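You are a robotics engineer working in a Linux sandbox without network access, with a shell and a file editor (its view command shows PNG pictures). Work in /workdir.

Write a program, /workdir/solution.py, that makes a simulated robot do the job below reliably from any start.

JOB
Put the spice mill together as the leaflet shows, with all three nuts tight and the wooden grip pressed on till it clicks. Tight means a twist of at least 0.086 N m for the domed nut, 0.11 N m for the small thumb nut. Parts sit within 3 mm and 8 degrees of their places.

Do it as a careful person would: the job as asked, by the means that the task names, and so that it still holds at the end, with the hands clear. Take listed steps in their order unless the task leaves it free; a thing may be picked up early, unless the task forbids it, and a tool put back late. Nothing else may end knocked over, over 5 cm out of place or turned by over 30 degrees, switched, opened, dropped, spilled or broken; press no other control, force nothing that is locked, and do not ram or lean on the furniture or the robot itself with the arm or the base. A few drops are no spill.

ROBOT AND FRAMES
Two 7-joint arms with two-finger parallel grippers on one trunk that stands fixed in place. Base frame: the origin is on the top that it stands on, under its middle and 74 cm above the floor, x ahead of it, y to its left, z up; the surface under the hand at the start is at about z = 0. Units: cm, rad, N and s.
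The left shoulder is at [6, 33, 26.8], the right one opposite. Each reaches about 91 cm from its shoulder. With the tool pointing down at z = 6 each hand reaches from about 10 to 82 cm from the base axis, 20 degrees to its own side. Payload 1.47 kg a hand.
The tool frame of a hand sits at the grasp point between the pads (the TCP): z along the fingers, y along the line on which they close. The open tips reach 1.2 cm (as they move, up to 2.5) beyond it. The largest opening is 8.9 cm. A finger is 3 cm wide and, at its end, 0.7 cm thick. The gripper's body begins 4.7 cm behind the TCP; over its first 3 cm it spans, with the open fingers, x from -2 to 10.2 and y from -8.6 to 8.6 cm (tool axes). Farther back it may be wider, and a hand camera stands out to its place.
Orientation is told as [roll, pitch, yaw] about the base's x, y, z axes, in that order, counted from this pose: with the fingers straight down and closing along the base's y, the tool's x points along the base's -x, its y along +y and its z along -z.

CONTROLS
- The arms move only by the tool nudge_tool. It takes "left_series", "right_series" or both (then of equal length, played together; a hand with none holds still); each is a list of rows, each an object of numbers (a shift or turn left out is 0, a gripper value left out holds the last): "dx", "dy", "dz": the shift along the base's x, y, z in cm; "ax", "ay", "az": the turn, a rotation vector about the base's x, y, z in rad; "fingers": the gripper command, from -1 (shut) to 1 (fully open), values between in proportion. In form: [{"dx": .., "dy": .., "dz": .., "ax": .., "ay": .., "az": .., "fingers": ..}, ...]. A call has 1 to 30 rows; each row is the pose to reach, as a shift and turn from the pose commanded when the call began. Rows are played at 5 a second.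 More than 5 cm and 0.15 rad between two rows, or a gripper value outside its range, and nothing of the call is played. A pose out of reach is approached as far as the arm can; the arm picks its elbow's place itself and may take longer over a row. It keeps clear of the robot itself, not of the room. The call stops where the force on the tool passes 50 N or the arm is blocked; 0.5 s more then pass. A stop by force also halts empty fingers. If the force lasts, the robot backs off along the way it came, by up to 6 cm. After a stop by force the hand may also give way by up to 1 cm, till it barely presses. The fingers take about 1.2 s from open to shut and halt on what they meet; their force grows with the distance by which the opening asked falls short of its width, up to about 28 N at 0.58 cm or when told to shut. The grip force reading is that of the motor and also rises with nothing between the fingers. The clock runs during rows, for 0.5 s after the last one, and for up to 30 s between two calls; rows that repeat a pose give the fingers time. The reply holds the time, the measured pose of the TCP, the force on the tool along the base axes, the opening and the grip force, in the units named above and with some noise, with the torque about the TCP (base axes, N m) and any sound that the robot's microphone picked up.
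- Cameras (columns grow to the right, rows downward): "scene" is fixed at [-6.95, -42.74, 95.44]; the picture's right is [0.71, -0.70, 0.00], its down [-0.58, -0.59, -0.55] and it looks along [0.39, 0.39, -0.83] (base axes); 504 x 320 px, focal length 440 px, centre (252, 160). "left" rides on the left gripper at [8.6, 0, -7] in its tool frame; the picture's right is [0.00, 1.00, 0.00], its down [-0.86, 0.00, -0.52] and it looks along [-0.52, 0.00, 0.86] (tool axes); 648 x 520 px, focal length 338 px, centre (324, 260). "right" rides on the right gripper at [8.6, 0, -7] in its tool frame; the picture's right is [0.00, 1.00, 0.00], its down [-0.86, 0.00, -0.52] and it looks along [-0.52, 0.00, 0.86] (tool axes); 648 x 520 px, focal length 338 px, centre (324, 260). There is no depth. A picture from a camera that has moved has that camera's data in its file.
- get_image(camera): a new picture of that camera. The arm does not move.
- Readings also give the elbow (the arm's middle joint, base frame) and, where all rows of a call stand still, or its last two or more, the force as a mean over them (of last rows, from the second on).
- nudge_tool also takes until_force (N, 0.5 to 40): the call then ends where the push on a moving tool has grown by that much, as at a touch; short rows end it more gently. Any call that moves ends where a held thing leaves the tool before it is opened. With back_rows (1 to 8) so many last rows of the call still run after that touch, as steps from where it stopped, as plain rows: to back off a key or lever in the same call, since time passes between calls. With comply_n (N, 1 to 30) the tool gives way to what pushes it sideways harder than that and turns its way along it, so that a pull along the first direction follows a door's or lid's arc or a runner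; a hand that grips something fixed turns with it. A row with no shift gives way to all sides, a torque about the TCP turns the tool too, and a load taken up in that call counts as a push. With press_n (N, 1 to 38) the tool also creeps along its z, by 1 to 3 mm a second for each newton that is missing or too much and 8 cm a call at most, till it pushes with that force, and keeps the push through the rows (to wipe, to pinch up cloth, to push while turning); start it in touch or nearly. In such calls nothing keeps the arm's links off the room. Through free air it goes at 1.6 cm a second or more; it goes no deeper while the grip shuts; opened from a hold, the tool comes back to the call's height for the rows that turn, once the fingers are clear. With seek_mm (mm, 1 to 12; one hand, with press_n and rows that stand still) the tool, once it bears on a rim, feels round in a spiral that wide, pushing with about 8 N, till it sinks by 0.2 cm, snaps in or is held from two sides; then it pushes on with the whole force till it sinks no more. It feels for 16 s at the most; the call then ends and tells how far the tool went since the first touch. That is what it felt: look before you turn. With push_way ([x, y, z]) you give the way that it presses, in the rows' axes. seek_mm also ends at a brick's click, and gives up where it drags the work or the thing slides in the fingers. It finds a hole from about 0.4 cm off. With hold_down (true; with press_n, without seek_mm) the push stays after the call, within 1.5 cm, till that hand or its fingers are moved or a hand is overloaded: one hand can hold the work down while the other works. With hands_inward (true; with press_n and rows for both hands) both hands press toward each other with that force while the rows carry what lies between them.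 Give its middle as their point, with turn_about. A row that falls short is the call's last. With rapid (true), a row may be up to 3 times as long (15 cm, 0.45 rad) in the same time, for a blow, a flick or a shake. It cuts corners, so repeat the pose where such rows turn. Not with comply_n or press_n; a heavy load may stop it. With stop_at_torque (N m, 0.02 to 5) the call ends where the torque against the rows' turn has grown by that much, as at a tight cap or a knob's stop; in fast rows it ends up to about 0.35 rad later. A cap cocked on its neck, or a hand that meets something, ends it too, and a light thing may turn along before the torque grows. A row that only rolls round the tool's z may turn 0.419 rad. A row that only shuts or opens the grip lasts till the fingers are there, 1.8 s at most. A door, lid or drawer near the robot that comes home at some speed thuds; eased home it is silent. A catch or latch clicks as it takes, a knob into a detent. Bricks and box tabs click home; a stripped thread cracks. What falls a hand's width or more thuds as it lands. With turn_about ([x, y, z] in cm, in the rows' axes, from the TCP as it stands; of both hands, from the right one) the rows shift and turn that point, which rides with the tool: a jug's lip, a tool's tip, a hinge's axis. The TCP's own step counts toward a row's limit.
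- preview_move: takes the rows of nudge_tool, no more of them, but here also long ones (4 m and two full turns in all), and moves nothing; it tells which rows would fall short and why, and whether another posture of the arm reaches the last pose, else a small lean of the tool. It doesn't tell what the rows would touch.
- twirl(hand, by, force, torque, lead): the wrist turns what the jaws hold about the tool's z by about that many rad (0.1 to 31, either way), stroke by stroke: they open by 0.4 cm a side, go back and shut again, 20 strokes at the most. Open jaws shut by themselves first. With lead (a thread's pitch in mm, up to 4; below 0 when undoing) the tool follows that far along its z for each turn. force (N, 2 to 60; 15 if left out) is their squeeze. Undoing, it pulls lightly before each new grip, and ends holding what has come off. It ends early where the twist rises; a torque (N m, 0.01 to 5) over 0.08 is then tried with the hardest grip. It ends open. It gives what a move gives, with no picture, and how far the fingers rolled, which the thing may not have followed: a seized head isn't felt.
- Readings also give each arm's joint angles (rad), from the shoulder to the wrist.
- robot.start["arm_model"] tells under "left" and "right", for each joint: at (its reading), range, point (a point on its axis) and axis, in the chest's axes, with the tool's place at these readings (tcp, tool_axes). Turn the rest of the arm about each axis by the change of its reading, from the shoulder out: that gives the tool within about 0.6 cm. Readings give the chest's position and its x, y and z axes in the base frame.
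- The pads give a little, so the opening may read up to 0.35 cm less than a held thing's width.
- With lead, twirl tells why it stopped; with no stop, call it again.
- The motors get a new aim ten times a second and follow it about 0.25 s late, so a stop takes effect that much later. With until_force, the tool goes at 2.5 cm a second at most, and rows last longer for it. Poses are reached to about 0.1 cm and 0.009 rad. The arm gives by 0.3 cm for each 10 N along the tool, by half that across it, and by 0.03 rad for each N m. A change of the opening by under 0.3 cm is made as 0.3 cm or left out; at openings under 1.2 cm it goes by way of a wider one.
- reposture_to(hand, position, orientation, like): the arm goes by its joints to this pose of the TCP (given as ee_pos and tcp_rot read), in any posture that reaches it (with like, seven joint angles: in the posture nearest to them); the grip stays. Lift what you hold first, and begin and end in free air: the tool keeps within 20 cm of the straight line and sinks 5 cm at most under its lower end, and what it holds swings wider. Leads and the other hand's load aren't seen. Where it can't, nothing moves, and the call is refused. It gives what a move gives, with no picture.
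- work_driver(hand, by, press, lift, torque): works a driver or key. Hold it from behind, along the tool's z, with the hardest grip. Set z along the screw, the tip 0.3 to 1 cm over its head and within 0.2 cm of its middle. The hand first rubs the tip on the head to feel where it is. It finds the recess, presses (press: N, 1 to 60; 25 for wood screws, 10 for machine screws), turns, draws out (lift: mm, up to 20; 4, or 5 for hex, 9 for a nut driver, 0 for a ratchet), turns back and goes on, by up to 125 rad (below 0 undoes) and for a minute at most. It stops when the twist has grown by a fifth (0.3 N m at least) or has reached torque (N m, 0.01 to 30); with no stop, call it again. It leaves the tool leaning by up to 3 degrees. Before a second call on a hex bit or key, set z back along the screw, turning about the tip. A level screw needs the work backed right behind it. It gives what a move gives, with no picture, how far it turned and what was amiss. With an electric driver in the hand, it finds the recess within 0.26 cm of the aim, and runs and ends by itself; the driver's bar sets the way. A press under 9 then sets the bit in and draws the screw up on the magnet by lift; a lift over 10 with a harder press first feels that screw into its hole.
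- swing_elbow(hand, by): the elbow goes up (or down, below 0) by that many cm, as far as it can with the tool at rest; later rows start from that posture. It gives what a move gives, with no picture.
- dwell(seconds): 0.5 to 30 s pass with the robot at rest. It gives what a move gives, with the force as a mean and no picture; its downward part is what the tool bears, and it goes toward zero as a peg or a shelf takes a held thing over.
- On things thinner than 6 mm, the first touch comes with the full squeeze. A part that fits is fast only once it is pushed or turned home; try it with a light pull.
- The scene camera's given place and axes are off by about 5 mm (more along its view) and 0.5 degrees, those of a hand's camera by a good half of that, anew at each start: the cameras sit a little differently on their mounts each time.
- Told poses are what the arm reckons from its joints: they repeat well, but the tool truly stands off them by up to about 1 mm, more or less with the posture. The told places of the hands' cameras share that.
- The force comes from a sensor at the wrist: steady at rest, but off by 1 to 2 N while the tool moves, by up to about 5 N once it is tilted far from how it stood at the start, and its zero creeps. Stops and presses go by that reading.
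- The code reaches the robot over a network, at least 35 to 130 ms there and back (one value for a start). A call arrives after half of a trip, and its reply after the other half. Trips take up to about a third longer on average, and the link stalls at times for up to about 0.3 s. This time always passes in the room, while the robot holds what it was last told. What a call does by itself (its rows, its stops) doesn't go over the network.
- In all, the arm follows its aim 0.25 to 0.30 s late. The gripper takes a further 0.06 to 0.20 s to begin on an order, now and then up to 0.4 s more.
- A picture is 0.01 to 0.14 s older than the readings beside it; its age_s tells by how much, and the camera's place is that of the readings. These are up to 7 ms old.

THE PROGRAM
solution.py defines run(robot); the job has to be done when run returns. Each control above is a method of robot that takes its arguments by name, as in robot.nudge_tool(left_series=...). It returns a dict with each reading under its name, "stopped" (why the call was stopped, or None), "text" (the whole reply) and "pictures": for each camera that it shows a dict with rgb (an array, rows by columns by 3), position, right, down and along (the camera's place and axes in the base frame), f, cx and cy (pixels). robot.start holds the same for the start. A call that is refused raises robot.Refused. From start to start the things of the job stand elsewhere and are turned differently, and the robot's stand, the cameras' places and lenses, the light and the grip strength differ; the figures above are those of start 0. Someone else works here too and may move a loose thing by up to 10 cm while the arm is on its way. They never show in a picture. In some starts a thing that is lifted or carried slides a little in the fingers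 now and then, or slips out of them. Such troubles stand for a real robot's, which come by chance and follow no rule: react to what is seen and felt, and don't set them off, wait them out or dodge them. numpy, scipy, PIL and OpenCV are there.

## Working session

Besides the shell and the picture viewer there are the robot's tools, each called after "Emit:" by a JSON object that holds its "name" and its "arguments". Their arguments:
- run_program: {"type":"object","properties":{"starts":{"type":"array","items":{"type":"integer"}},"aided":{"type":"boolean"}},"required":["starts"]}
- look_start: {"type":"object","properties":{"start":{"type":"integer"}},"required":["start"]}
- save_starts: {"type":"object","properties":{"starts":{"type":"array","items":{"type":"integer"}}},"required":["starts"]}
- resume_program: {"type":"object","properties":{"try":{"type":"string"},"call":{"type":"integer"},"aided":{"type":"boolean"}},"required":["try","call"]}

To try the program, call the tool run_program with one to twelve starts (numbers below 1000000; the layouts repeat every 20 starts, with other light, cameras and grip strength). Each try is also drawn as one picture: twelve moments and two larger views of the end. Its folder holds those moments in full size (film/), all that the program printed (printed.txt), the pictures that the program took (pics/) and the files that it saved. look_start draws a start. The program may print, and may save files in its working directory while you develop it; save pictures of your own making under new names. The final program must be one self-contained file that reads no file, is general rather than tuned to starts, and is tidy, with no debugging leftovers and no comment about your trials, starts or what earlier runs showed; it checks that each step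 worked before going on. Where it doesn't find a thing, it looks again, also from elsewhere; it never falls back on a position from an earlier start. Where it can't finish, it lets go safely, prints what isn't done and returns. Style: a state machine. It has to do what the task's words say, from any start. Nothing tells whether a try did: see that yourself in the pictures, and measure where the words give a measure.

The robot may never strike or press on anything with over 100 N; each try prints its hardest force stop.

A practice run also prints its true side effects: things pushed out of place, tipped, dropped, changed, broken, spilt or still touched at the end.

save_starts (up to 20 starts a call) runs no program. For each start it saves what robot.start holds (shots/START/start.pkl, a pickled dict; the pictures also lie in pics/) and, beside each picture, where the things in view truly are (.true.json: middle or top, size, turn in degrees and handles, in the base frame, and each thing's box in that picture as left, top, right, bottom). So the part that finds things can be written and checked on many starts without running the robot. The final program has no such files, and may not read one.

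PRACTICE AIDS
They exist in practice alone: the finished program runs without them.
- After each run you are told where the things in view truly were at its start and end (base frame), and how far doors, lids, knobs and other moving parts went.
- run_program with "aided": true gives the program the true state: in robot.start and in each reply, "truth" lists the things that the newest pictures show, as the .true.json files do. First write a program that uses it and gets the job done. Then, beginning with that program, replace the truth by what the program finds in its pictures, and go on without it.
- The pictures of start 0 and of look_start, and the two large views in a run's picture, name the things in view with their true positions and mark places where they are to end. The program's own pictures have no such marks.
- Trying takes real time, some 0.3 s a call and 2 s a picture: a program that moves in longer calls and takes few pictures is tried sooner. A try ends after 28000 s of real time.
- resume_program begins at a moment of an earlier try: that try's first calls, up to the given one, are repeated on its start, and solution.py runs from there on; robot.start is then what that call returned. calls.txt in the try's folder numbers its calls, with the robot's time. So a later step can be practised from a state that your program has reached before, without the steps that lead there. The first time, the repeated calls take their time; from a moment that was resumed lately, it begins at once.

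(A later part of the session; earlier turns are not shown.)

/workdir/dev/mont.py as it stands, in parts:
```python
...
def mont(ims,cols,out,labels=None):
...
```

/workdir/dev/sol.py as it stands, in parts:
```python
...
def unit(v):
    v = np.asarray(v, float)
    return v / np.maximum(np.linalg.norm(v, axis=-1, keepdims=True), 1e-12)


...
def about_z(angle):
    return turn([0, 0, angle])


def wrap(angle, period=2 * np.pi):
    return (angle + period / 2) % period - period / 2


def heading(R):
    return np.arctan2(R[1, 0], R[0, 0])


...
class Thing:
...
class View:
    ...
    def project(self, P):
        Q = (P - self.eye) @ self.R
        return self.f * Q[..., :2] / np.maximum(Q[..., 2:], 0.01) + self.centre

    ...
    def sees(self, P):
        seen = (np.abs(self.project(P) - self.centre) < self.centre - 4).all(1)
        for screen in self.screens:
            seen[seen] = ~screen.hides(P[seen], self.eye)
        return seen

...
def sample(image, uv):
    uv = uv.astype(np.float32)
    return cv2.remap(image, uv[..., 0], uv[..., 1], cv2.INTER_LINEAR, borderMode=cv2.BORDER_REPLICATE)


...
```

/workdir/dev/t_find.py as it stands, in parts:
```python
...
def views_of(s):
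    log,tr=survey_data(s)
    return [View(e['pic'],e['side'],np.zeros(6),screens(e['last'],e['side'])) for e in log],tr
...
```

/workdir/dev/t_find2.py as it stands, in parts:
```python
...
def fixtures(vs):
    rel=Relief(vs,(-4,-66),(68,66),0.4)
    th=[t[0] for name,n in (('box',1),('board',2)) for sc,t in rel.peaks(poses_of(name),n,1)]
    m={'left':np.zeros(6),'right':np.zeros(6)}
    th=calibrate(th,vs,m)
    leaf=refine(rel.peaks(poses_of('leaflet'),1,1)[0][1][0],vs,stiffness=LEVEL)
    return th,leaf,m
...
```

View /workdir/m1.png

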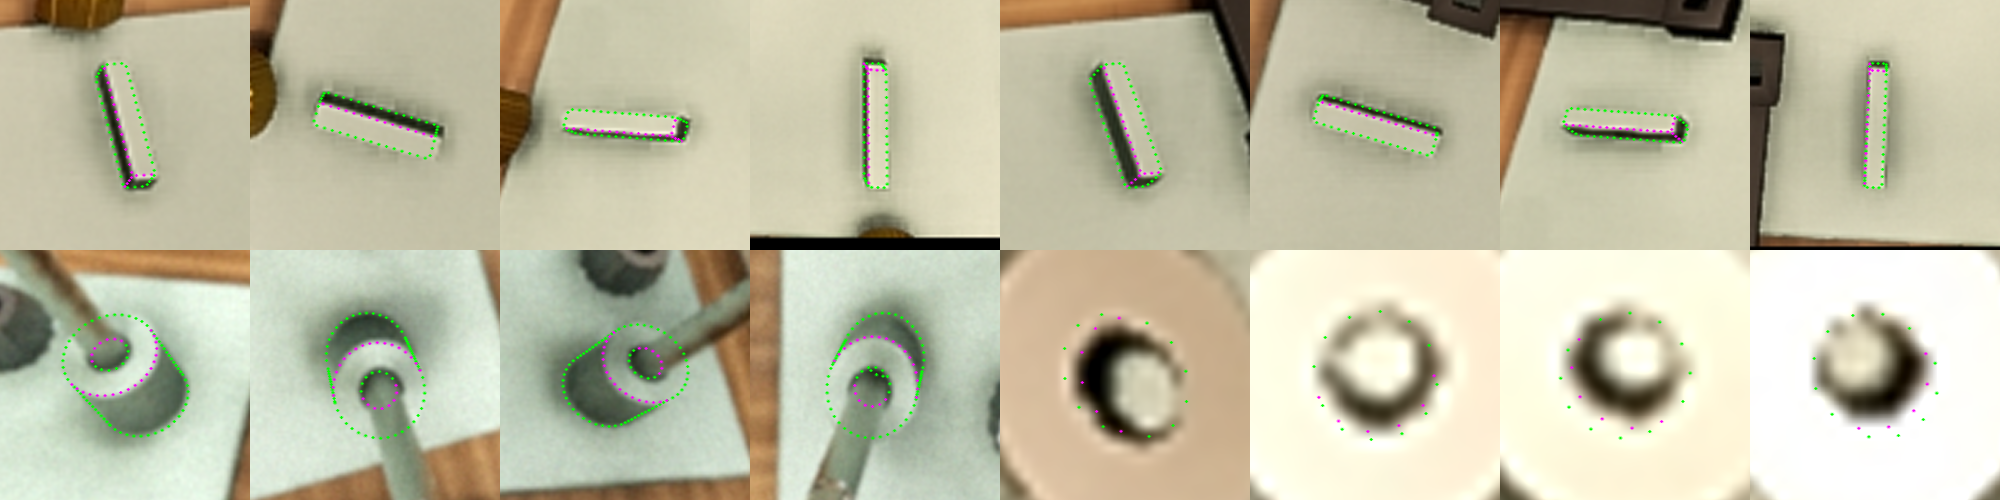

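```bash
cd /workdir; for r in 013 014; do echo "=== $r"; sed -n '/^def run(/,$p' runs/${r}_start0/solution.py | head -70; cut -c1-200 runs/${r}_start0/printed.txt | grep -v goto | head -48; done
```

```text
=== 013
def run(robot):
    st,L,Rr=setup(robot)
    RB,B=Z(2.4),np.array([38.5,3.68,0])
    bp=lambda *v: B+RB@np.array(v)
    A=Rr
    try:
        c=np.array([38.2,10.47,12.5])
        screw(A,c,-0.6,-2.5,'thumb'); tighten(A); truth(A,'thumb','box','hopper')
        A.grip(3.0); A.move(A.p+[0,0,14]); truth(A,'thumb','box','spindle')
        goto(A,[22.5,-25.8,20],down(-1.57)); t=[t for t in T(A,'thumb') if t['centre'][1]<-10][0]; print(t)
        H=pick(A,Z(0),np.array([*t['centre'][:2],0.8]),(0,0,1.2),2.15,down(-1.57))
        A.move(A.p+[0,0,18]); goto(A,bp(0,-6.8,26),down(2.6))
        t=T(A,'mill box')[0]; print(t); B[:2]=t['centre'][:2]; RB=Z(t['yaw']+90.3)
        Rn=down(2.6)@H[0]
        fine(A,*tool(H,Rn,bp(0,-6.8,10.2))); A.move(*tool(H,Rn,bp(0,-6.8,8.8)),step=0.3,until_force=3); A.show('nut'); print('depth',A.p+A.R@H[1])
        A.rows([dict(az=-0.33*i) for i in range(1,6)],press_n=3); A.show('turn'); truth(A,'thumb')
        c=A.p
        screw(A,c,2.6,0.95,'thumb'); tighten(A); truth(A,'thumb','box','hopper')
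        A.grip(3.0); A.move(A.p+[0,0,14]); truth(A,'thumb','box','spindle')
    finally:
        save(st)
stroke t=185.4 [38.1  10.46 12.36] [-0.01 -0.01 -2.49] F [-5.5 -2.5  2.9] T [-0.1   0.11  0.02] w 2.15 28.1
  TRUE spice mill box [38.5, 3.8, 4.8] -88.0 0 [0.0, 9.5] {}
  TRUE mill spindle [38.5, 3.7, 11.5] -88.0 0 [4.9, 18.2] {}
  TRUE small thumb nut [38.2, 10.6, 9.8] -161.0 0 [8.8, 10.8] {}
stroke t=191.7 [38.15 10.49 12.39] [-0.01 -0.   -2.51] F [-4.3 -1.6  1.7] T [-0.07  0.17  0.01] w 2.15 27.9
stroke t=198.3 [38.11 10.46 12.36] [-0.   -0.01 -2.5 ] F [-4.8 -1.7  2.3] T [-0.03  0.13  0.03] w 2.2 28.3
stroke t=205.0 [38.1  10.42 12.23] [-0.  -0.  -2.5] F [-4.5 -1.5  2.3] T [-0.04  0.04  0.02] w 2.15 27.5
  TRUE spice mill box [38.5, 3.8, 4.8] -88.0 0 [0.0, 9.5] {}
  TRUE mill spindle [38.5, 3.8, 11.5] -89.0 0 [4.9, 18.2] {}
  TRUE small thumb nut [38.3, 10.6, 9.7] -90.0 0 [8.7, 10.7] {}
stroke t=211.7 [38.11 10.42 12.26] [-0.01 -0.   -2.49] F [-3.   0.7  0.9] T [0.04 0.09 0.03] w 2.15 28.4
stroke t=218.3 [38.16 10.5  12.17] [-0.   0.  -2.5] F [-2.1  2.5  2.7] T [-0.01 -0.02  0.03] w 2.15 28.0
stroke t=224.5 [38.05 10.46 12.1 ] [-0.01  0.   -2.5 ] F [-2.   2.7  2.2] T [-0.08  0.    0.02] w 2.2 28.0
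  TRUE spice mill box [38.4, 3.8, 4.8] -88.0 0 [0.0, 9.5] {}
  TRUE mill spindle [38.4, 3.7, 11.5] -88.0 1 [4.9, 18.2] {}
  TRUE small thumb nut [38.1, 10.6, 9.6] 10.0 0 [8.6, 10.6] {}
stroke t=231.2 [37.95 10.44 11.94] [-0.   0.  -2.5] F [-1.5  2.   0. ] T [ 0.01 -0.01  0.02] w 2.2 27.9
stroke t=237.5 [37.94 10.45 11.91] [-0.   -0.   -2.49] F [-3.8  1.   0.9] T [0.07 0.1  0.24] w 2.15 28.3
stroke t=243.2 [38.15 10.4  11.96] [ 0.   0.  -0.6] F [0.4 0.4 0.3] T [ 0.1   0.04 -0.15] w 2.2 27.7 stopped in row 24 (right hand): the torque grew by the amount asked; the commanded pose is now the 
  TRUE spice mill box [38.4, 3.8, 4.8] -87.0 0 [0.0, 9.5] {}
  TRUE mill spindle [38.3, 3.7, 11.5] -88.0 0 [4.9, 18.2] {}
  TRUE small thumb nut [38.0, 10.6, 9.5] 58.0 0 [8.5, 10.5] {}
tight t=244.7 [38.14 10.4  11.95] [ 0.    0.   -0.65] F [ 0.  -0.4  0.4] T [0.02 0.02 0.09] w 2.2 27.6
tight t=246.1 [38.11 10.41 11.95] [ 0.    0.   -0.72] F [-0.9 -1.1  1.1] T [0.02 0.1  0.01] w 2.15 28.3
tight t=247.8 [38.12 10.39 11.95] [ 0.    0.   -0.78] F [-0.2 -0.8  0.8] T [-0.04  0.07  0.07] w 2.15 27.9
tight t=249.2 [38.13 10.37 11.95] [-0.    0.   -0.84] F [ 0.4 -0.7  0.5] T [0.04 0.07 0.19] w 2.12 27.8
tight t=250.6 [38.11 10.38 11.95] [-0.    0.   -0.89] F [-0.1  0.   0. ] T [ 0.07 -0.05  0.23] w 2.15 27.6
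  TRUE spice mill box [38.4, 3.8, 4.8] -87.0 0 [0.0, 9.5] {}
  TRUE red hopper [38.4, 3.7, 10.5] -87.0 0 [8.0, 13.0] {}
  TRUE hopper cover [33.4, -34.5, 1.9] 5.0 11 [-0.2, 4.1] {}
  TRUE small thumb nut [38.0, 10.6, 9.5] 58.0 0 [8.5, 10.5] {}
  TRUE spice mill box [38.4, 3.8, 4.8] -87.0 0 [0.0, 9.5] {}
  TRUE mill spindle [38.3, 3.7, 11.5] -88.0 0 [4.9, 18.2] {}
  TRUE small thumb nut [22.5, -25.8, 1.8] -90.0 0 [0.8, 2.8] {}
  TRUE small thumb nut [38.0, 10.6, 9.5] 58.0 0 [8.5, 10.5] {}
{'name': 'small thumb nut', 'centre': [22.5, -25.8, 1.8], 'size': [2.2, 2.2, 2.0], 'yaw': -90.0, 'tilt': 0, 'foot_top_z': [0.8, 2.8]}
pick t=264.2 [ 22.49 -25.82   4.49] [-0.   -0.01 -1.57] F [ 0.1 -0.4  0.2] T [0.03 0.04 0.  ] w 2.2 27.9
{'name': 'spice mill box', 'centre': [38.4, 3.8, 4.8], 'size': [17.6, 13.0, 9.5], 'yaw': -87.0, 'tilt': 0, 'foot_top_z': [0.0, 9.5]}
STOP t=274.4 [38.75 -2.97 13.1 ] [ 0.  -0.   2.6] F [ 0.  -0.3  0.7] T [-0.01  0.06  0.  ] w 2.2 27.7 stopped in row 4 (right hand): the force on the tool changed by as much as was asked; the commande
nut t=274.4 [38.75 -2.97 13.1 ] [ 0.  -0.   2.6] F [ 0.  -0.3  0.7] T [-0.01  0.06  0.  ] w 2.2 27.7 stopped in row 4 (right hand): the force on the tool changed by as much as was asked; the commanded
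depth [38.76 -3.    9.41]
turn t=276.1 [38.72 -2.93 12.89] [-0.   -0.    0.95] F [-0.6 -1.9  0. ] T [ 0.04  0.1  -0.01] w 2.2 27.8
  TRUE small thumb nut [38.7, -2.9, 10.2] 54.0 3 [9.2, 11.3] {}
stroke t=282.6 [38.64 -3.1  12.85] [0.01 0.01 0.96] F [-3.2 -4.   2.7] T [-0.06  0.17  0.02] w 2.15 27.6
  TRUE spice mill box [38.4, 3.8, 4.8] -87.0 0 [0.0, 9.5] {}
  TRUE small thumb nut [38.6, -3.0, 9.9] -135.0 0 [8.9, 10.9] {}
stroke t=288.7 [38.68 -3.02 12.69] [0.01 0.01 0.95] F [-2.7 -6.3  2. ] T [-0.05  0.16  0.02] w 2.2 28.1
stroke t=295.3 [38.67 -3.   12.75] [0.   0.01 0.95] F [-0.8 -4.7  0.6] T [0.04 0.14 0.02] w 2.15 27.8
=== 014
def run(robot):
    st,L,Rr=setup(robot)
    RB,B=Z(3),np.array([38.35,3.72,0])
    bp=lambda *v: B+RB@np.array(v)
    A=Rr
    try:
        Rp=rv([0.2,0,0]); tp=np.array([33.35,-34.2,0.65])
        H=pick(A,Rp,tp,(0,0,1.6),2.35,Rp@down(-0.6))
        put(A,H,RB,bp,18.7,12,'cover',3.2)
        H=pick(A,Z(0),np.array([27.56,-20.44,0.8]),(0,0,0.2),2.6,down(-0.6))
        put(A,H,RB,bp,18.6,14,'collar',3.4)
        H=pick(A,Z(-1.5),np.array([40.75,-28.23,0.8]),(0.3,0,0.15),2.2,down(np.radians(-1.5)))
        RC=Z(2-90)
        put(A,H,RC,bp,18.6,15,'crank',0,3); truth(A,'crank','spindle')
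        for a in (0.15,-0.3,0.15):
            A.rows([dict(az=a*i/4) for i in range(1,5)],press_n=3,turn_about=[float(x) for x in A.R@H[1]]); A.show('wiggle'); print('depth',A.p+A.R@H[1]); truth(A,'iron crank','spindle')
        A.grip(3.2); A.move(A.p+[0,0,8]); truth(A,'iron crank','spindle','box')
        H=pick(A,Z(0),np.array([22.5,-15.0,1.8]),(0,0,-0.1),2.3,down(-0.6))
        put(A,H,RB,bp,18.7,16.5,'washer',3.2,3)
        Rp=frame([0.51,0.06,0.86]); tp=np.array([46.8,-16.24,0.64])
        H=pick(A,Rp,tp,(0,0,0.25),2.56,Rp@down(0))
        A.move(A.p+[-3,0,5]); A.move(*tool(H,Z(0),np.array([35,-22,2.0]))); A.move(*tool(H,Z(0),np.array([35,-22,0.5])),step=0.5,until_force=3); A.show('down'); A.grip(3.6); A.move(A.p+[0,0,6])
        t=T(A,'domed')[0]; print(t)
        H=pick(A,Z(0),np.array([*t['centre'][:2],0.8]),(0,0,0.25),2.56,down(-0.3))
        put(A,H,Z(0),bp,18.7,17,'domed',0,3)
        A.rows([dict(az=-0.4*i) for i in range(1,10)],press_n=3); A.show('turn'); truth(A,'domed','iron crank','spindle')
    finally:
        save(st)
pick t=396.6 [ 33.35 -35.09   4.66] [ 0.17  0.12 -0.59] F [-0.1 -0.7  0.5] T [0.02 0.03 0.01] w 2.35 28.0
STOP t=408.9 [38.33  3.7  16.39] [ 0.01  0.   -0.56] F [ 0.3 -0.6 -1.1] T [0.09 0.04 0.02] w 2.41 27.6 stopped in row 14 (right hand): the force on the tool changed by as much as was asked; the comman
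cover t=408.9 [38.33  3.7  16.39] [ 0.01  0.   -0.56] F [ 0.3 -0.6 -1.1] T [0.09 0.04 0.02] w 2.41 27.6 stopped in row 14 (right hand): the force on the tool changed by as much as was asked; the comma
depth [38.33  3.77 12.28]
  TRUE spice mill box [38.4, 3.8, 4.8] -87.0 0 [0.0, 9.5] {}
  TRUE mill spindle [38.4, 3.7, 11.5] -89.0 0 [4.9, 18.2] {}
  TRUE hopper cover [38.4, 3.7, 13.7] -4.0 0 [12.4, 15.0] {}
pick t=419.6 [ 27.59 -20.4    3.49] [ 0.  -0.  -0.6] F [ 0.5 -0.5  0.3] T [0.07 0.05 0.01] w 2.61 27.6
STOP t=430.6 [38.4   3.74 18.58] [-0.   -0.01 -0.55] F [ 0.5 -0.7  0.4] T [0.05 0.03 0.02] w 2.61 27.9 stopped in row 8 (right hand): the force on the tool changed by as much as was asked; the command
collar t=430.6 [38.4   3.74 18.58] [-0.   -0.01 -0.55] F [ 0.5 -0.7  0.4] T [0.05 0.03 0.02] w 2.61 27.9 stopped in row 8 (right hand): the force on the tool changed by as much as was asked; the comma
depth [38.37  3.69 15.89]
  TRUE spice mill box [38.4, 3.8, 4.8] -87.0 0 [0.0, 9.5] {}
  TRUE mill spindle [38.4, 3.7, 11.5] -89.0 0 [4.9, 18.2] {}
  TRUE spacer collar [38.4, 3.7, 15.5] 170.0 0 [15.0, 16.0] {}
pick t=442.3 [ 41.09 -28.22   3.49] [ 0.   -0.   -0.03] F [-0.1 -0.9  0.4] T [ 0.05 -0.02 -0.03] w 2.2 27.7
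STOP t=454.3 [38.43  3.39 18.69] [-0.    0.   -1.54] F [0.8 0.  0.5] T [0.06 0.06 0.  ] w 2.2 27.7 stopped in row 8 (right hand): the force on the tool changed by as much as was asked; the commanded p
crank t=454.3 [38.43  3.39 18.69] [-0.    0.   -1.54] F [0.8 0.  0.5] T [0.06 0.06 0.  ] w 2.2 27.7 stopped in row 8 (right hand): the force on the tool changed by as much as was asked; the commanded 
depth [38.39  3.74 16.  ]
  TRUE mill spindle [38.4, 3.7, 11.5] -89.0 0 [4.9, 18.2] {}
  TRUE iron crank [38.5, -0.5, 17.2] -88.0 1 [15.9, 18.5] {}
  TRUE crank washer [22.5, -15.0, 2.0] -90.0 0 [1.8, 2.1] {}
  TRUE wooden crank grip [44.2, -35.5, 1.3] -98.0 88 [-0.6, 3.2] {}
  TRUE crank board [32.5, -22.5, 1.3] -90.0 0 [0.0, 2.5] {}
wiggle t=455.8 [38.51  3.39 18.68] [-0.01  0.   -1.39] F [ 1.2 -1.5  2.8] T [ 0.04 -0.02  0.  ] w 2.2 27.8
depth [38.41  3.73 15.99]
  TRUE mill spindle [38.4, 3.7, 11.5] -83.0 0 [4.9, 18.2] {}
  TRUE iron crank [39.2, -0.4, 17.2] -80.0 1 [15.9, 18.5] {}
wiggle t=457.3 [38.38  3.38 18.67] [-0.   -0.01 -1.69] F [ 2.4 -1.5  1.2] T [ 0.01 -0.07  0.  ] w 2.2 28.0
depth [38.39  3.71 15.98]
  TRUE mill spindle [38.4, 3.7, 11.5] -93.0 0 [4.9, 18.2] {}
  TRUE iron crank [37.9, -0.5, 17.2] -97.0 0 [16.0, 18.4] {}
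wiggle t=458.8 [38.42  3.35 18.67] [-0.    0.   -1.54] F [ 1.8 -0.3  2.6] T [ 0.13 -0.04 -0.01] w 2.2 27.4
depth [38.38  3.7  15.98]
  TRUE mill spindle [38.4, 3.7, 11.5] -92.0 0 [4.9, 18.2] {}
  TRUE iron crank [38.5, -0.5, 17.2] -88.0 1 [15.9, 18.5] {}
  TRUE spice mill box [38.4, 3.8, 4.8] -87.0 0 [0.0, 9.5] {}
  TRUE mill spindle [38.4, 3.7, 11.5] -89.0 1 [4.9, 18.2] {}
  TRUE iron crank [38.4, -0.6, 16.8] -89.0 7 [15.0, 18.6] {}
pick t=468.6 [ 22.48 -15.     4.21] [ 0.   -0.01 -0.59] F [ 0.  -0.3  0.4] T [0.07 0.   0.02] w 2.23 27.6
STOP t=478.6 [38.38  3.71 20.43] [-0.   -0.01 -0.54] F [ 0.6 -0.7 -0.1] T [0.07 0.07 0.01] w 2.23 28.0 stopped in row 4 (right hand): the force on the tool changed by as much as was asked; the command
washer t=478.6 [38.38  3.71 20.43] [-0.   -0.01 -0.54] F [ 0.6 -0.7 -0.1] T [0.07 0.07 0.01] w 2.23 28.0 stopped in row 4 (right hand): the force on the tool changed by as much as was asked; the comma
depth [38.4   3.71 18.02]
  TRUE spice mill box [38.4, 3.8, 4.8] -87.0 0 [0.0, 9.5] {}
  TRUE mill spindle [38.4, 3.7, 11.5] -89.0 1 [4.9, 18.2] {}
  TRUE crank washer [38.4, 3.6, 17.3] -95.0 6 [17.0, 17.6] {}
pick t=489.7 [ 48.23 -16.1    3.07] [-0.08  0.53 -0.02] F [ 0.8 -0.3  0.5] T [ 0.07  0.03 -0.05] w 2.55 28.4
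STOP t=495.1 [ 35.03 -22.     3.65] [-0.01 -0.01 -0.  ] F [ 0.5 -0.4 -0.5] T [0.06 0.07 0.01] w 2.52 28.2 stopped in row 4 (right hand): the force on the tool changed by as much as was asked; the comm
down t=495.1 [ 35.03 -22.     3.65] [-0.01 -0.01 -0.  ] F [ 0.5 -0.4 -0.5] T [0.06 0.07 0.01] w 2.52 28.2 stopped in row 4 (right hand): the force on the tool changed by as much as was asked; the comm
```

```bash
cd /workdir; df -h . | tail -1; cat > dev/t_label.py <<'E'
from t_find2 import *
ims=[]
for s in (0,3,12,13):
    vs,tr=views_of(s); th,leaf,m=fixtures(vs); b=th[0]
    t=[t for t in tr if t['name']=='spice mill box'][0]
    if abs(wrap(heading(b.R)-np.radians(t['yaw']+90)))>1: b=Thing(b.shape,about_z(np.pi)@b.R,b.t)
    Y,Z=np.meshgrid(np.linspace(6,-6,240),np.linspace(8,0,160)); P=b.at(np.stack([0*Y-6,Y,Z],-1))
    use=sorted(vs,key=lambda v:unit(b.own(v.eye)-[-6,0,5])[0]+9*(not v.sees(b.at([[-6.1,0,5]]))[0]))[:4]
    ims+=[sample(v.rgb,v.project(P))[:,:,::-1] for v in use]; print(s,leaf.t,heading(leaf.R),[t['centre'] for t in tr if 'leaflet' in t['name']],[unit(b.own(v.eye)-[-6,0,5])[0].round(2) for v in use])
mont(ims,8,'m1.png')
E
python dev/t_label.py
```

```text
/dev/vda        252G  2.4G   79G   3% /
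0 [49.12  9.34  0.17] -0.013112647706538307 [[58.4, 9.3, 13.3]] [np.float64(-0.37), np.float64(-0.22), np.float64(-0.22), np.float64(-0.06)]
3 [48.7  21.41  0.17] 0.005509783785864295 [[58.0, 21.0, 13.3]] [np.float64(-0.29), np.float64(-0.08), np.float64(-0.05), np.float64(0.02)]
12 [43.6  15.73  0.17] 0.0009188753283636583 [[53.0, 16.0, 13.3]] [np.float64(-0.18), np.float64(0.19), np.float64(0.27), np.float64(0.34)]
13 [48.9  12.71  0.17] 0.014722352899413491 [[58.2, 12.5, 13.3]] [np.float64(-0.44), np.float64(-0.04), np.float64(0.17), np.float64(0.33)]
```

View /workdir/m1.png

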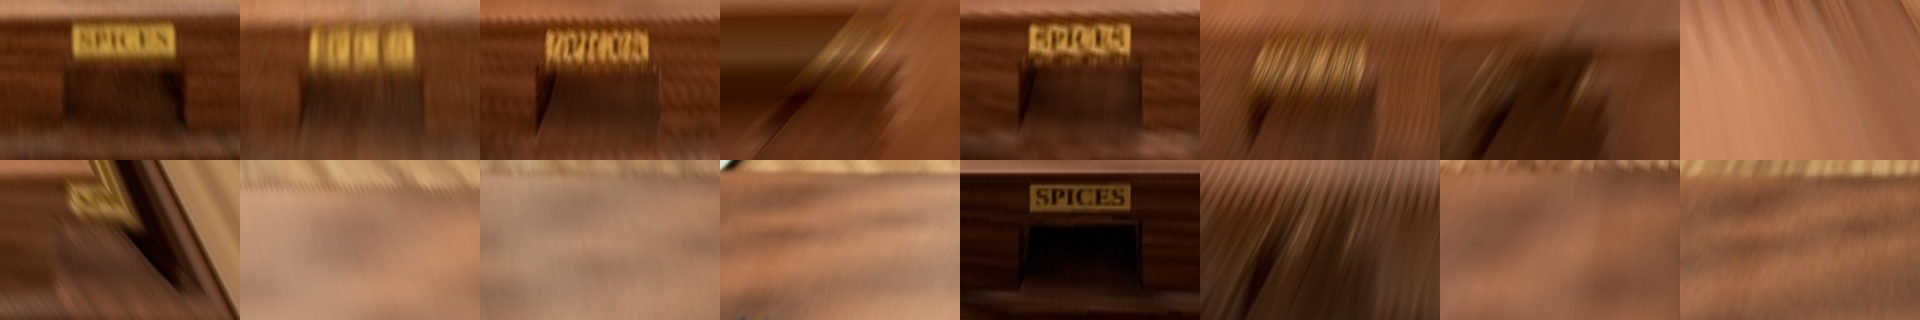

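```bash
cd /workdir && ls . src dev runs | head -120 && wc -l src/*.py && cat src/10_shapes.py src/20_parts.py
```

```text
.:
dev
m1.png
m2.png
m3.png
pics
runs
shots
solution.py
src
start0

dev:
ba0.py
ba1.py
base.py
build.py
cover.py
cover2.py
data.py
dims.py
exp.py
kin.py
layouts.py
lib.py
mont.py
run_a.py
run_b.py
run_c.py
run_d.py
run_e.py
run_lib.py
see.py
shape.py
sol.py
t_body.py
t_body2.py
t_cal.py
t_col.py
t_dims.py
t_find.py
t_find2.py
t_label.py
t_rail.py
t_stat.py

runs:
002_start12
003_start0
004_start0
005_start0
006_start0
007_start8
008_start0
009_start0
010_start0
011_start0
012_start0
013_start0
014_start0
015_start0
016_start0
017_start0
018_start12
018_start13
018_start2
019_start0
019_start1
019_start10
019_start11
019_start14
019_start3
019_start4
019_start5
019_start6
019_start7
019_start8
019_start9
020_start15
020_start16
020_start17
020_start18
020_start19

src:
10_shapes.py
20_parts.py
30_vision.py
40_body.py
50_search.py
  223 src/10_shapes.py
   37 src/20_parts.py
  135 src/30_vision.py
  126 src/40_body.py
  147 src/50_search.py
  668 total
from functools import cached_property, lru_cache

import cv2
import numpy as np

UP = np.array([0.0, 0.0, 1.0])


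# ---------------------------------------------------------------- geometry (cm, rad)

def unit(v):
    v = np.asarray(v, float)
    return v / np.maximum(np.linalg.norm(v, axis=-1, keepdims=True), 1e-12)


def turn(vector):
    return cv2.Rodrigues(np.asarray(vector, float))[0]


def turn_vector(R):
    return cv2.Rodrigues(np.asarray(R, float))[0].ravel()


def about_y(angle):
    return turn([0, angle, 0])


def about_z(angle):
    return turn([0, 0, angle])


def wrap(angle, period=2 * np.pi):
    return (angle + period / 2) % period - period / 2


def heading(R):
    return np.arctan2(R[1, 0], R[0, 0])


def tilt(R):
    return np.arccos(np.clip(R[2, 2], -1, 1))


def swing(a, b):
    """The shortest rotation that takes direction a to direction b."""
    axis = np.cross(a, b)
    return turn(unit(axis) * np.arctan2(np.linalg.norm(axis), np.dot(a, b)))


def circle(count):
    return np.arange(count) * 2 * np.pi / count


def middles(lo, hi, gap):
    count = max(1, int(np.ceil((hi - lo) / gap)))
    return lo + (hi - lo) * (np.arange(count) + 0.5) / count, (hi - lo) / count


# ---------------------------------------------------------------- shapes
# A line element is a row: point (3), direction (3), the normals on its two sides (3 + 3), length.

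class Solid:
    def __init__(self, at=(0, 0, 0), R=np.eye(3)):
        self.at, self.R = np.array(at, float), R

    def inside(self, P):
        return self.holds((P - self.at) @ self.R)

    def lines(self, gap):
        E = self.own_lines(gap)
        E[:, :12] = (E[:, :12].reshape(-1, 3) @ self.R.T).reshape(-1, 12)
        E[:, :3] += self.at
        return E

    def skin(self, gap):
        return self.own_skin(gap) @ self.R.T + self.at


class Turned(Solid):
    """A solid of revolution about z, given by its anticlockwise (r, z) outline."""
    CELL = 0.02

    def __init__(self, outline, **pose):
        super().__init__(**pose)
        self.outline = np.array(outline, float)
        self.corner = np.array([0, self.outline[:, 1].min() - 2 * self.CELL])
        cells = (self.outline - self.corner) / self.CELL
        self.section = np.zeros(cells.max(0).astype(int)[::-1] + 4, np.uint8)
        cv2.fillPoly(self.section, [np.round(cells * 16).astype(np.int32)], 1, shift=4)

    def holds(self, P):
        rows, columns = self.section.shape
        r = np.minimum(np.hypot(P[..., 0], P[..., 1]) / self.CELL + 0.5, columns - 1)
        z = np.clip((P[..., 2] - self.corner[1]) / self.CELL + 0.5, 0, rows - 1)
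        return self.section[z.astype(int), r.astype(int)] > 0

    def own_lines(self, gap):
        def swept(rz, a):
            return np.c_[rz[0] * np.cos(a), rz[0] * np.sin(a), np.full(len(a), rz[1])]

        sides = np.roll(self.outline, -1, 0) - self.outline
        normals = unit(sides[:, ::-1] * [1, -1])
        rows = []
        for i, (point, side) in enumerate(zip(self.outline, sides)):
            if point[0] > 0:
                a = circle(max(12, int(2 * np.pi * point[0] / gap)))
                rows.append(np.c_[swept(point, a), swept((1, 0), a + np.pi / 2), swept(normals[i - 1], a),
                                  swept(normals[i], a), np.full(len(a), a[1] * point[0])])
            if normals[i, 0] > 0.05:
                a = circle(40)
                places, length = middles(0, np.linalg.norm(side), gap)
                rows += [np.c_[swept(point + unit(side) * s, a), swept(unit(side), a), swept(normals[i], a - a[1] / 2),
                               swept(normals[i], a + a[1] / 2), np.full(len(a), length)] for s in places]
        return np.vstack(rows)

    def own_skin(self, gap):
        rings = []
        for a, b in zip(self.outline, np.roll(self.outline, -1, 0)):
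            for r, z in np.linspace(a, b, int(np.linalg.norm(b - a) / gap) + 1, endpoint=False):
                angle = circle(int(2 * np.pi * r / gap) + 1)
                rings.append(np.c_[r * np.cos(angle), r * np.sin(angle), np.full(len(angle), z)])
        return np.vstack(rings)


class Block(Solid):
    def __init__(self, xs, ys, zs, **pose):
        super().__init__(**pose)
        self.lo, self.hi = np.sort(np.array([xs, ys, zs], float)).T

    def holds(self, P):
        return ((P > self.lo) & (P < self.hi)).all(-1)

    def own_lines(self, gap):
        rows = []
        for i, j, k in ((0, 1, 2), (1, 2, 0), (2, 0, 1)):
            places, length = middles(self.lo[k], self.hi[k], gap)
            for a, sign_a in ((self.lo[i], -1), (self.hi[i], 1)):
                for b, sign_b in ((self.lo[j], -1), (self.hi[j], 1)):
                    E = np.zeros((len(places), 13))
                    E[:, [i, j, 3 + k, 6 + i, 9 + j, 12]] = a, b, 1, sign_a, sign_b, length
                    E[:, k] = places
                    rows.append(E)
        return np.vstack(rows)

    def own_skin(self, gap):
        axes = [np.linspace(a, b, int(np.ceil((b - a) / gap)) + 1) for a, b in zip(self.lo, self.hi)]
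        P = np.stack(np.meshgrid(*axes), -1).reshape(-1, 3)
        return P[~self.holds(P)]


class Shape:
    """A union of solids less some cuts, with the edges that a camera can see of it."""

    def __init__(self, solids, cuts=(), gap=0.25):
        self.solids, self.cuts = solids, cuts
        self.skin = np.vstack([s.skin(0.25) for s in solids])
        self.middle = (self.skin.min(0) + self.skin.max(0)) / 2
        self.radius = np.linalg.norm(self.skin - self.middle, axis=1).max()
        self.steps = np.cumsum(np.linspace(0.05, min(0.12 * self.radius, 0.8), 24))
        E = np.vstack([s.lines(gap) for s in (*solids, *cuts)])
        P, A, B = E[:, :3], E[:, 6:9], E[:, 9:12]
        bend = (A * B).sum(1, keepdims=True)
        sharp = bend[:, 0] < 0.72
        signs = np.array([[-1, -1], [-1, 1], [1, -1], [1, 1]])
        across = np.stack([A - bend * B, B - bend * A], 1) / np.maximum(1 - bend ** 2, 0.4)[:, None]
        filled = self.inside(P[:, None] + 0.05 * signs @ across)
        hollow = sharp & (filled.sum(1) == 3)
        flip = np.where(hollow[:, None], signs[filled.argmin(1)], -signs[filled.argmax(1)])
        A[sharp] *= flip[sharp, :1]
        B[sharp] *= flip[sharp, 1:]
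        out = unit(A + B)
        real = np.where(sharp, filled.sum(1) % 2 == 1, self.inside(P - 0.06 * out) & ~self.inside(P + 0.06 * out))
        self.E, self.out, self.sharp, self.hollow = E[real], out[real], sharp[real], hollow[real]
        self.levels = (P * A).sum(1)[real], (P * B).sum(1)[real]

    def inside(self, P):
        hit = np.zeros(P.shape[:-1], bool)
        for solid in self.solids:
            hit |= solid.inside(P)
        for cut in self.cuts:
            hit &= ~cut.inside(P)
        return hit

    def edges(self, eye):
        """Point, direction, outward direction and length of each edge in sight, and whether it is a contour."""
        a, b = self.E[:, 6:9] @ eye > self.levels[0], self.E[:, 9:12] @ eye > self.levels[1]
        k = np.flatnonzero(np.where(self.hollow, a & b, np.where(self.sharp, a | b, a != b)))
        P = self.E[k, :3] + 0.04 * self.out[k]
        k = k[~self.inside(P[:, None] + unit(eye - P)[:, None] * self.steps[:, None]).any(1)]
        return self.E[k, :3], self.E[k, 3:6], self.out[k], self.E[k, 12], (a != b)[k]


def tube(inner, outer, bottom, top, **pose):
    return Turned([(inner, bottom), (outer, bottom), (outer, top), (inner, top)], **pose)


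def both(half):
    return -half, half


class Thing:
    def __init__(self, shape, R, t):
        self.shape, self.R, self.t = shape, R, np.array(t, float)

    @property
    def middle(self):
        return self.at(self.shape.middle)

    def at(self, P):
        return np.asarray(P) @ self.R.T + self.t

    def own(self, P):
        return (P - self.t) @ self.R

    def hides(self, P, eye):
        ray = unit(eye - P)
        closest = ((self.middle - P) * ray).sum(1, keepdims=True)
        near = np.linalg.norm(P + ray * np.maximum(closest, 0) - self.middle, axis=1) < self.shape.radius
        reach = np.maximum(closest[near] + np.linspace(-1, 1, 40) * self.shape.radius, 0.15)
        near[near] = self.shape.inside(self.own(P[near, None] + ray[near, None] * reach[..., None])).any(1)
        return near


# ---------------------------------------------------------------- the things of the job
# Each has its origin under its middle; the box's x points to its back.

BOARD_TOP, BOX_TOP, STUD_Y, SPINDLE_TOP, PIN_X = 0.8, 7.2, 6.8, 18.2, 8.55

SHAPES = {
    "box": Shape(
        [Block(both(6), both(8.2), (1.2, BOX_TOP)), Block(both(6.5), both(8.8), (0, 1.2)), tube(2.55, 3.2, BOX_TOP, 7.9)]
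        + [Turned([(0, BOX_TOP), (0.9, BOX_TOP), (0.9, 8), (0.3, 8), (0.3, 9.5), (0, 9.5)], at=(0, y, 0)) for y in both(STUD_Y)],
        [Block(both(3.3), both(0.45), (BOX_TOP, 7.9)), Block((-6, 4), both(3), (1.2, 4.6)), tube(0, 0.65, 4.9, BOX_TOP)], gap=0.4),
    "drawer": Shape(
        [Block((-3.7, 5.5), both(2.8), (0, 3.2)),
         Turned([(0, 3.7), (0.35, 3.7), (0.35, 4.4), (0.8, 4.8), (0.8, 5.5), (0, 5.5)], at=(0, 0, 1.6), R=about_y(-np.pi / 2))],
        [Block((-3.25, 5.05), both(2.35), (0.45, 3.2))], gap=0.35),
    "spindle": Shape([tube(0, 0.6, 0, 11.25), Block(both(0.4), both(0.4), (11.25, 12.15)), tube(0, 0.3, 12.15, 13.3)]),
    "cone": Shape([Turned([(0.62, 0), (1.55, 0), (1.55, 0.8), (1.03, 2), (0.62, 2)])]),
    "ring": Shape([tube(1.8, 2.4, 0, 2)] + [Block((s * 2.3, s * 3.1), both(0.28), (0, 0.65)) for s in both(1)]),
    "hopper": Shape(
        [Turned([(2.52, 0), (2.9, 0), (2.9, 1.1), (3.9, 5), (3.55, 5), (2.52, 1.1)]), tube(0.69, 1.08, 3.2, 4)]
        + [Block(both(1.11), (s * 2.7, s * 7.9), (0, 0.4)) for s in both(1)]
        + [Block(both(0.25), (s * 0.9, s * 3.3), (3.5, 4)) for s in both(1)],
        [tube(0, 0.38, 0, 0.4, at=(0, y, 0)) for y in both(STUD_Y)], gap=0.35),
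    "thumb nut": Shape([Turned([(0.3, 0), (0.6, 0), (0.6, 1.04), (1.08, 1.04), (1.08, 2), (0.3, 2)])]),
    "cover": Shape([Turned([(0.69, 0), (3.45, 0), (3.45, 0.5), (3.9, 0.5), (3.9, 0.8), (1.18, 1.4), (1.18, 2.6), (0.69, 2.6)])], gap=0.35),
    "collar": Shape([tube(0.7, 1.3, 0, 1)]),
    "crank": Shape(
        [Block(both(1.1), both(1.1), (0, 1)), Block((1.1, 9.5), both(0.8), (0, 0.52)), tube(0, 0.25, 0.52, 2.4, at=(PIN_X, 0, 0))],
        [Block(both(0.45), both(0.45), (0, 1))]),
    "washer": Shape([tube(0.39, 1.15, 0, 0.3)]),
    "domed nut": Shape([Turned([(0.3, 0), (1.28, 0), (1.28, 1.05), (1.15, 1.05), (1.05, 1.5), (0.75, 1.95), (0.3, 2.2),
                                (0, 2.2), (0, 1.2), (0.3, 1.2)])]),
    "grip": Shape([Turned([(0.27, 0), (0.8, 0), (1.28, 1.18), (1.28, 2.6), (0.98, 3.2), (0.39, 3.5), (0, 3.5), (0, 2), (0.27, 2)])]),
    "board": Shape([Block(both(14), both(11), (0, BOARD_TOP))], gap=0.6),
    "leaflet": Shape([Block((0, 0.3), both(21), (0, 32), R=about_y(0.6))], gap=1.0),
}
```

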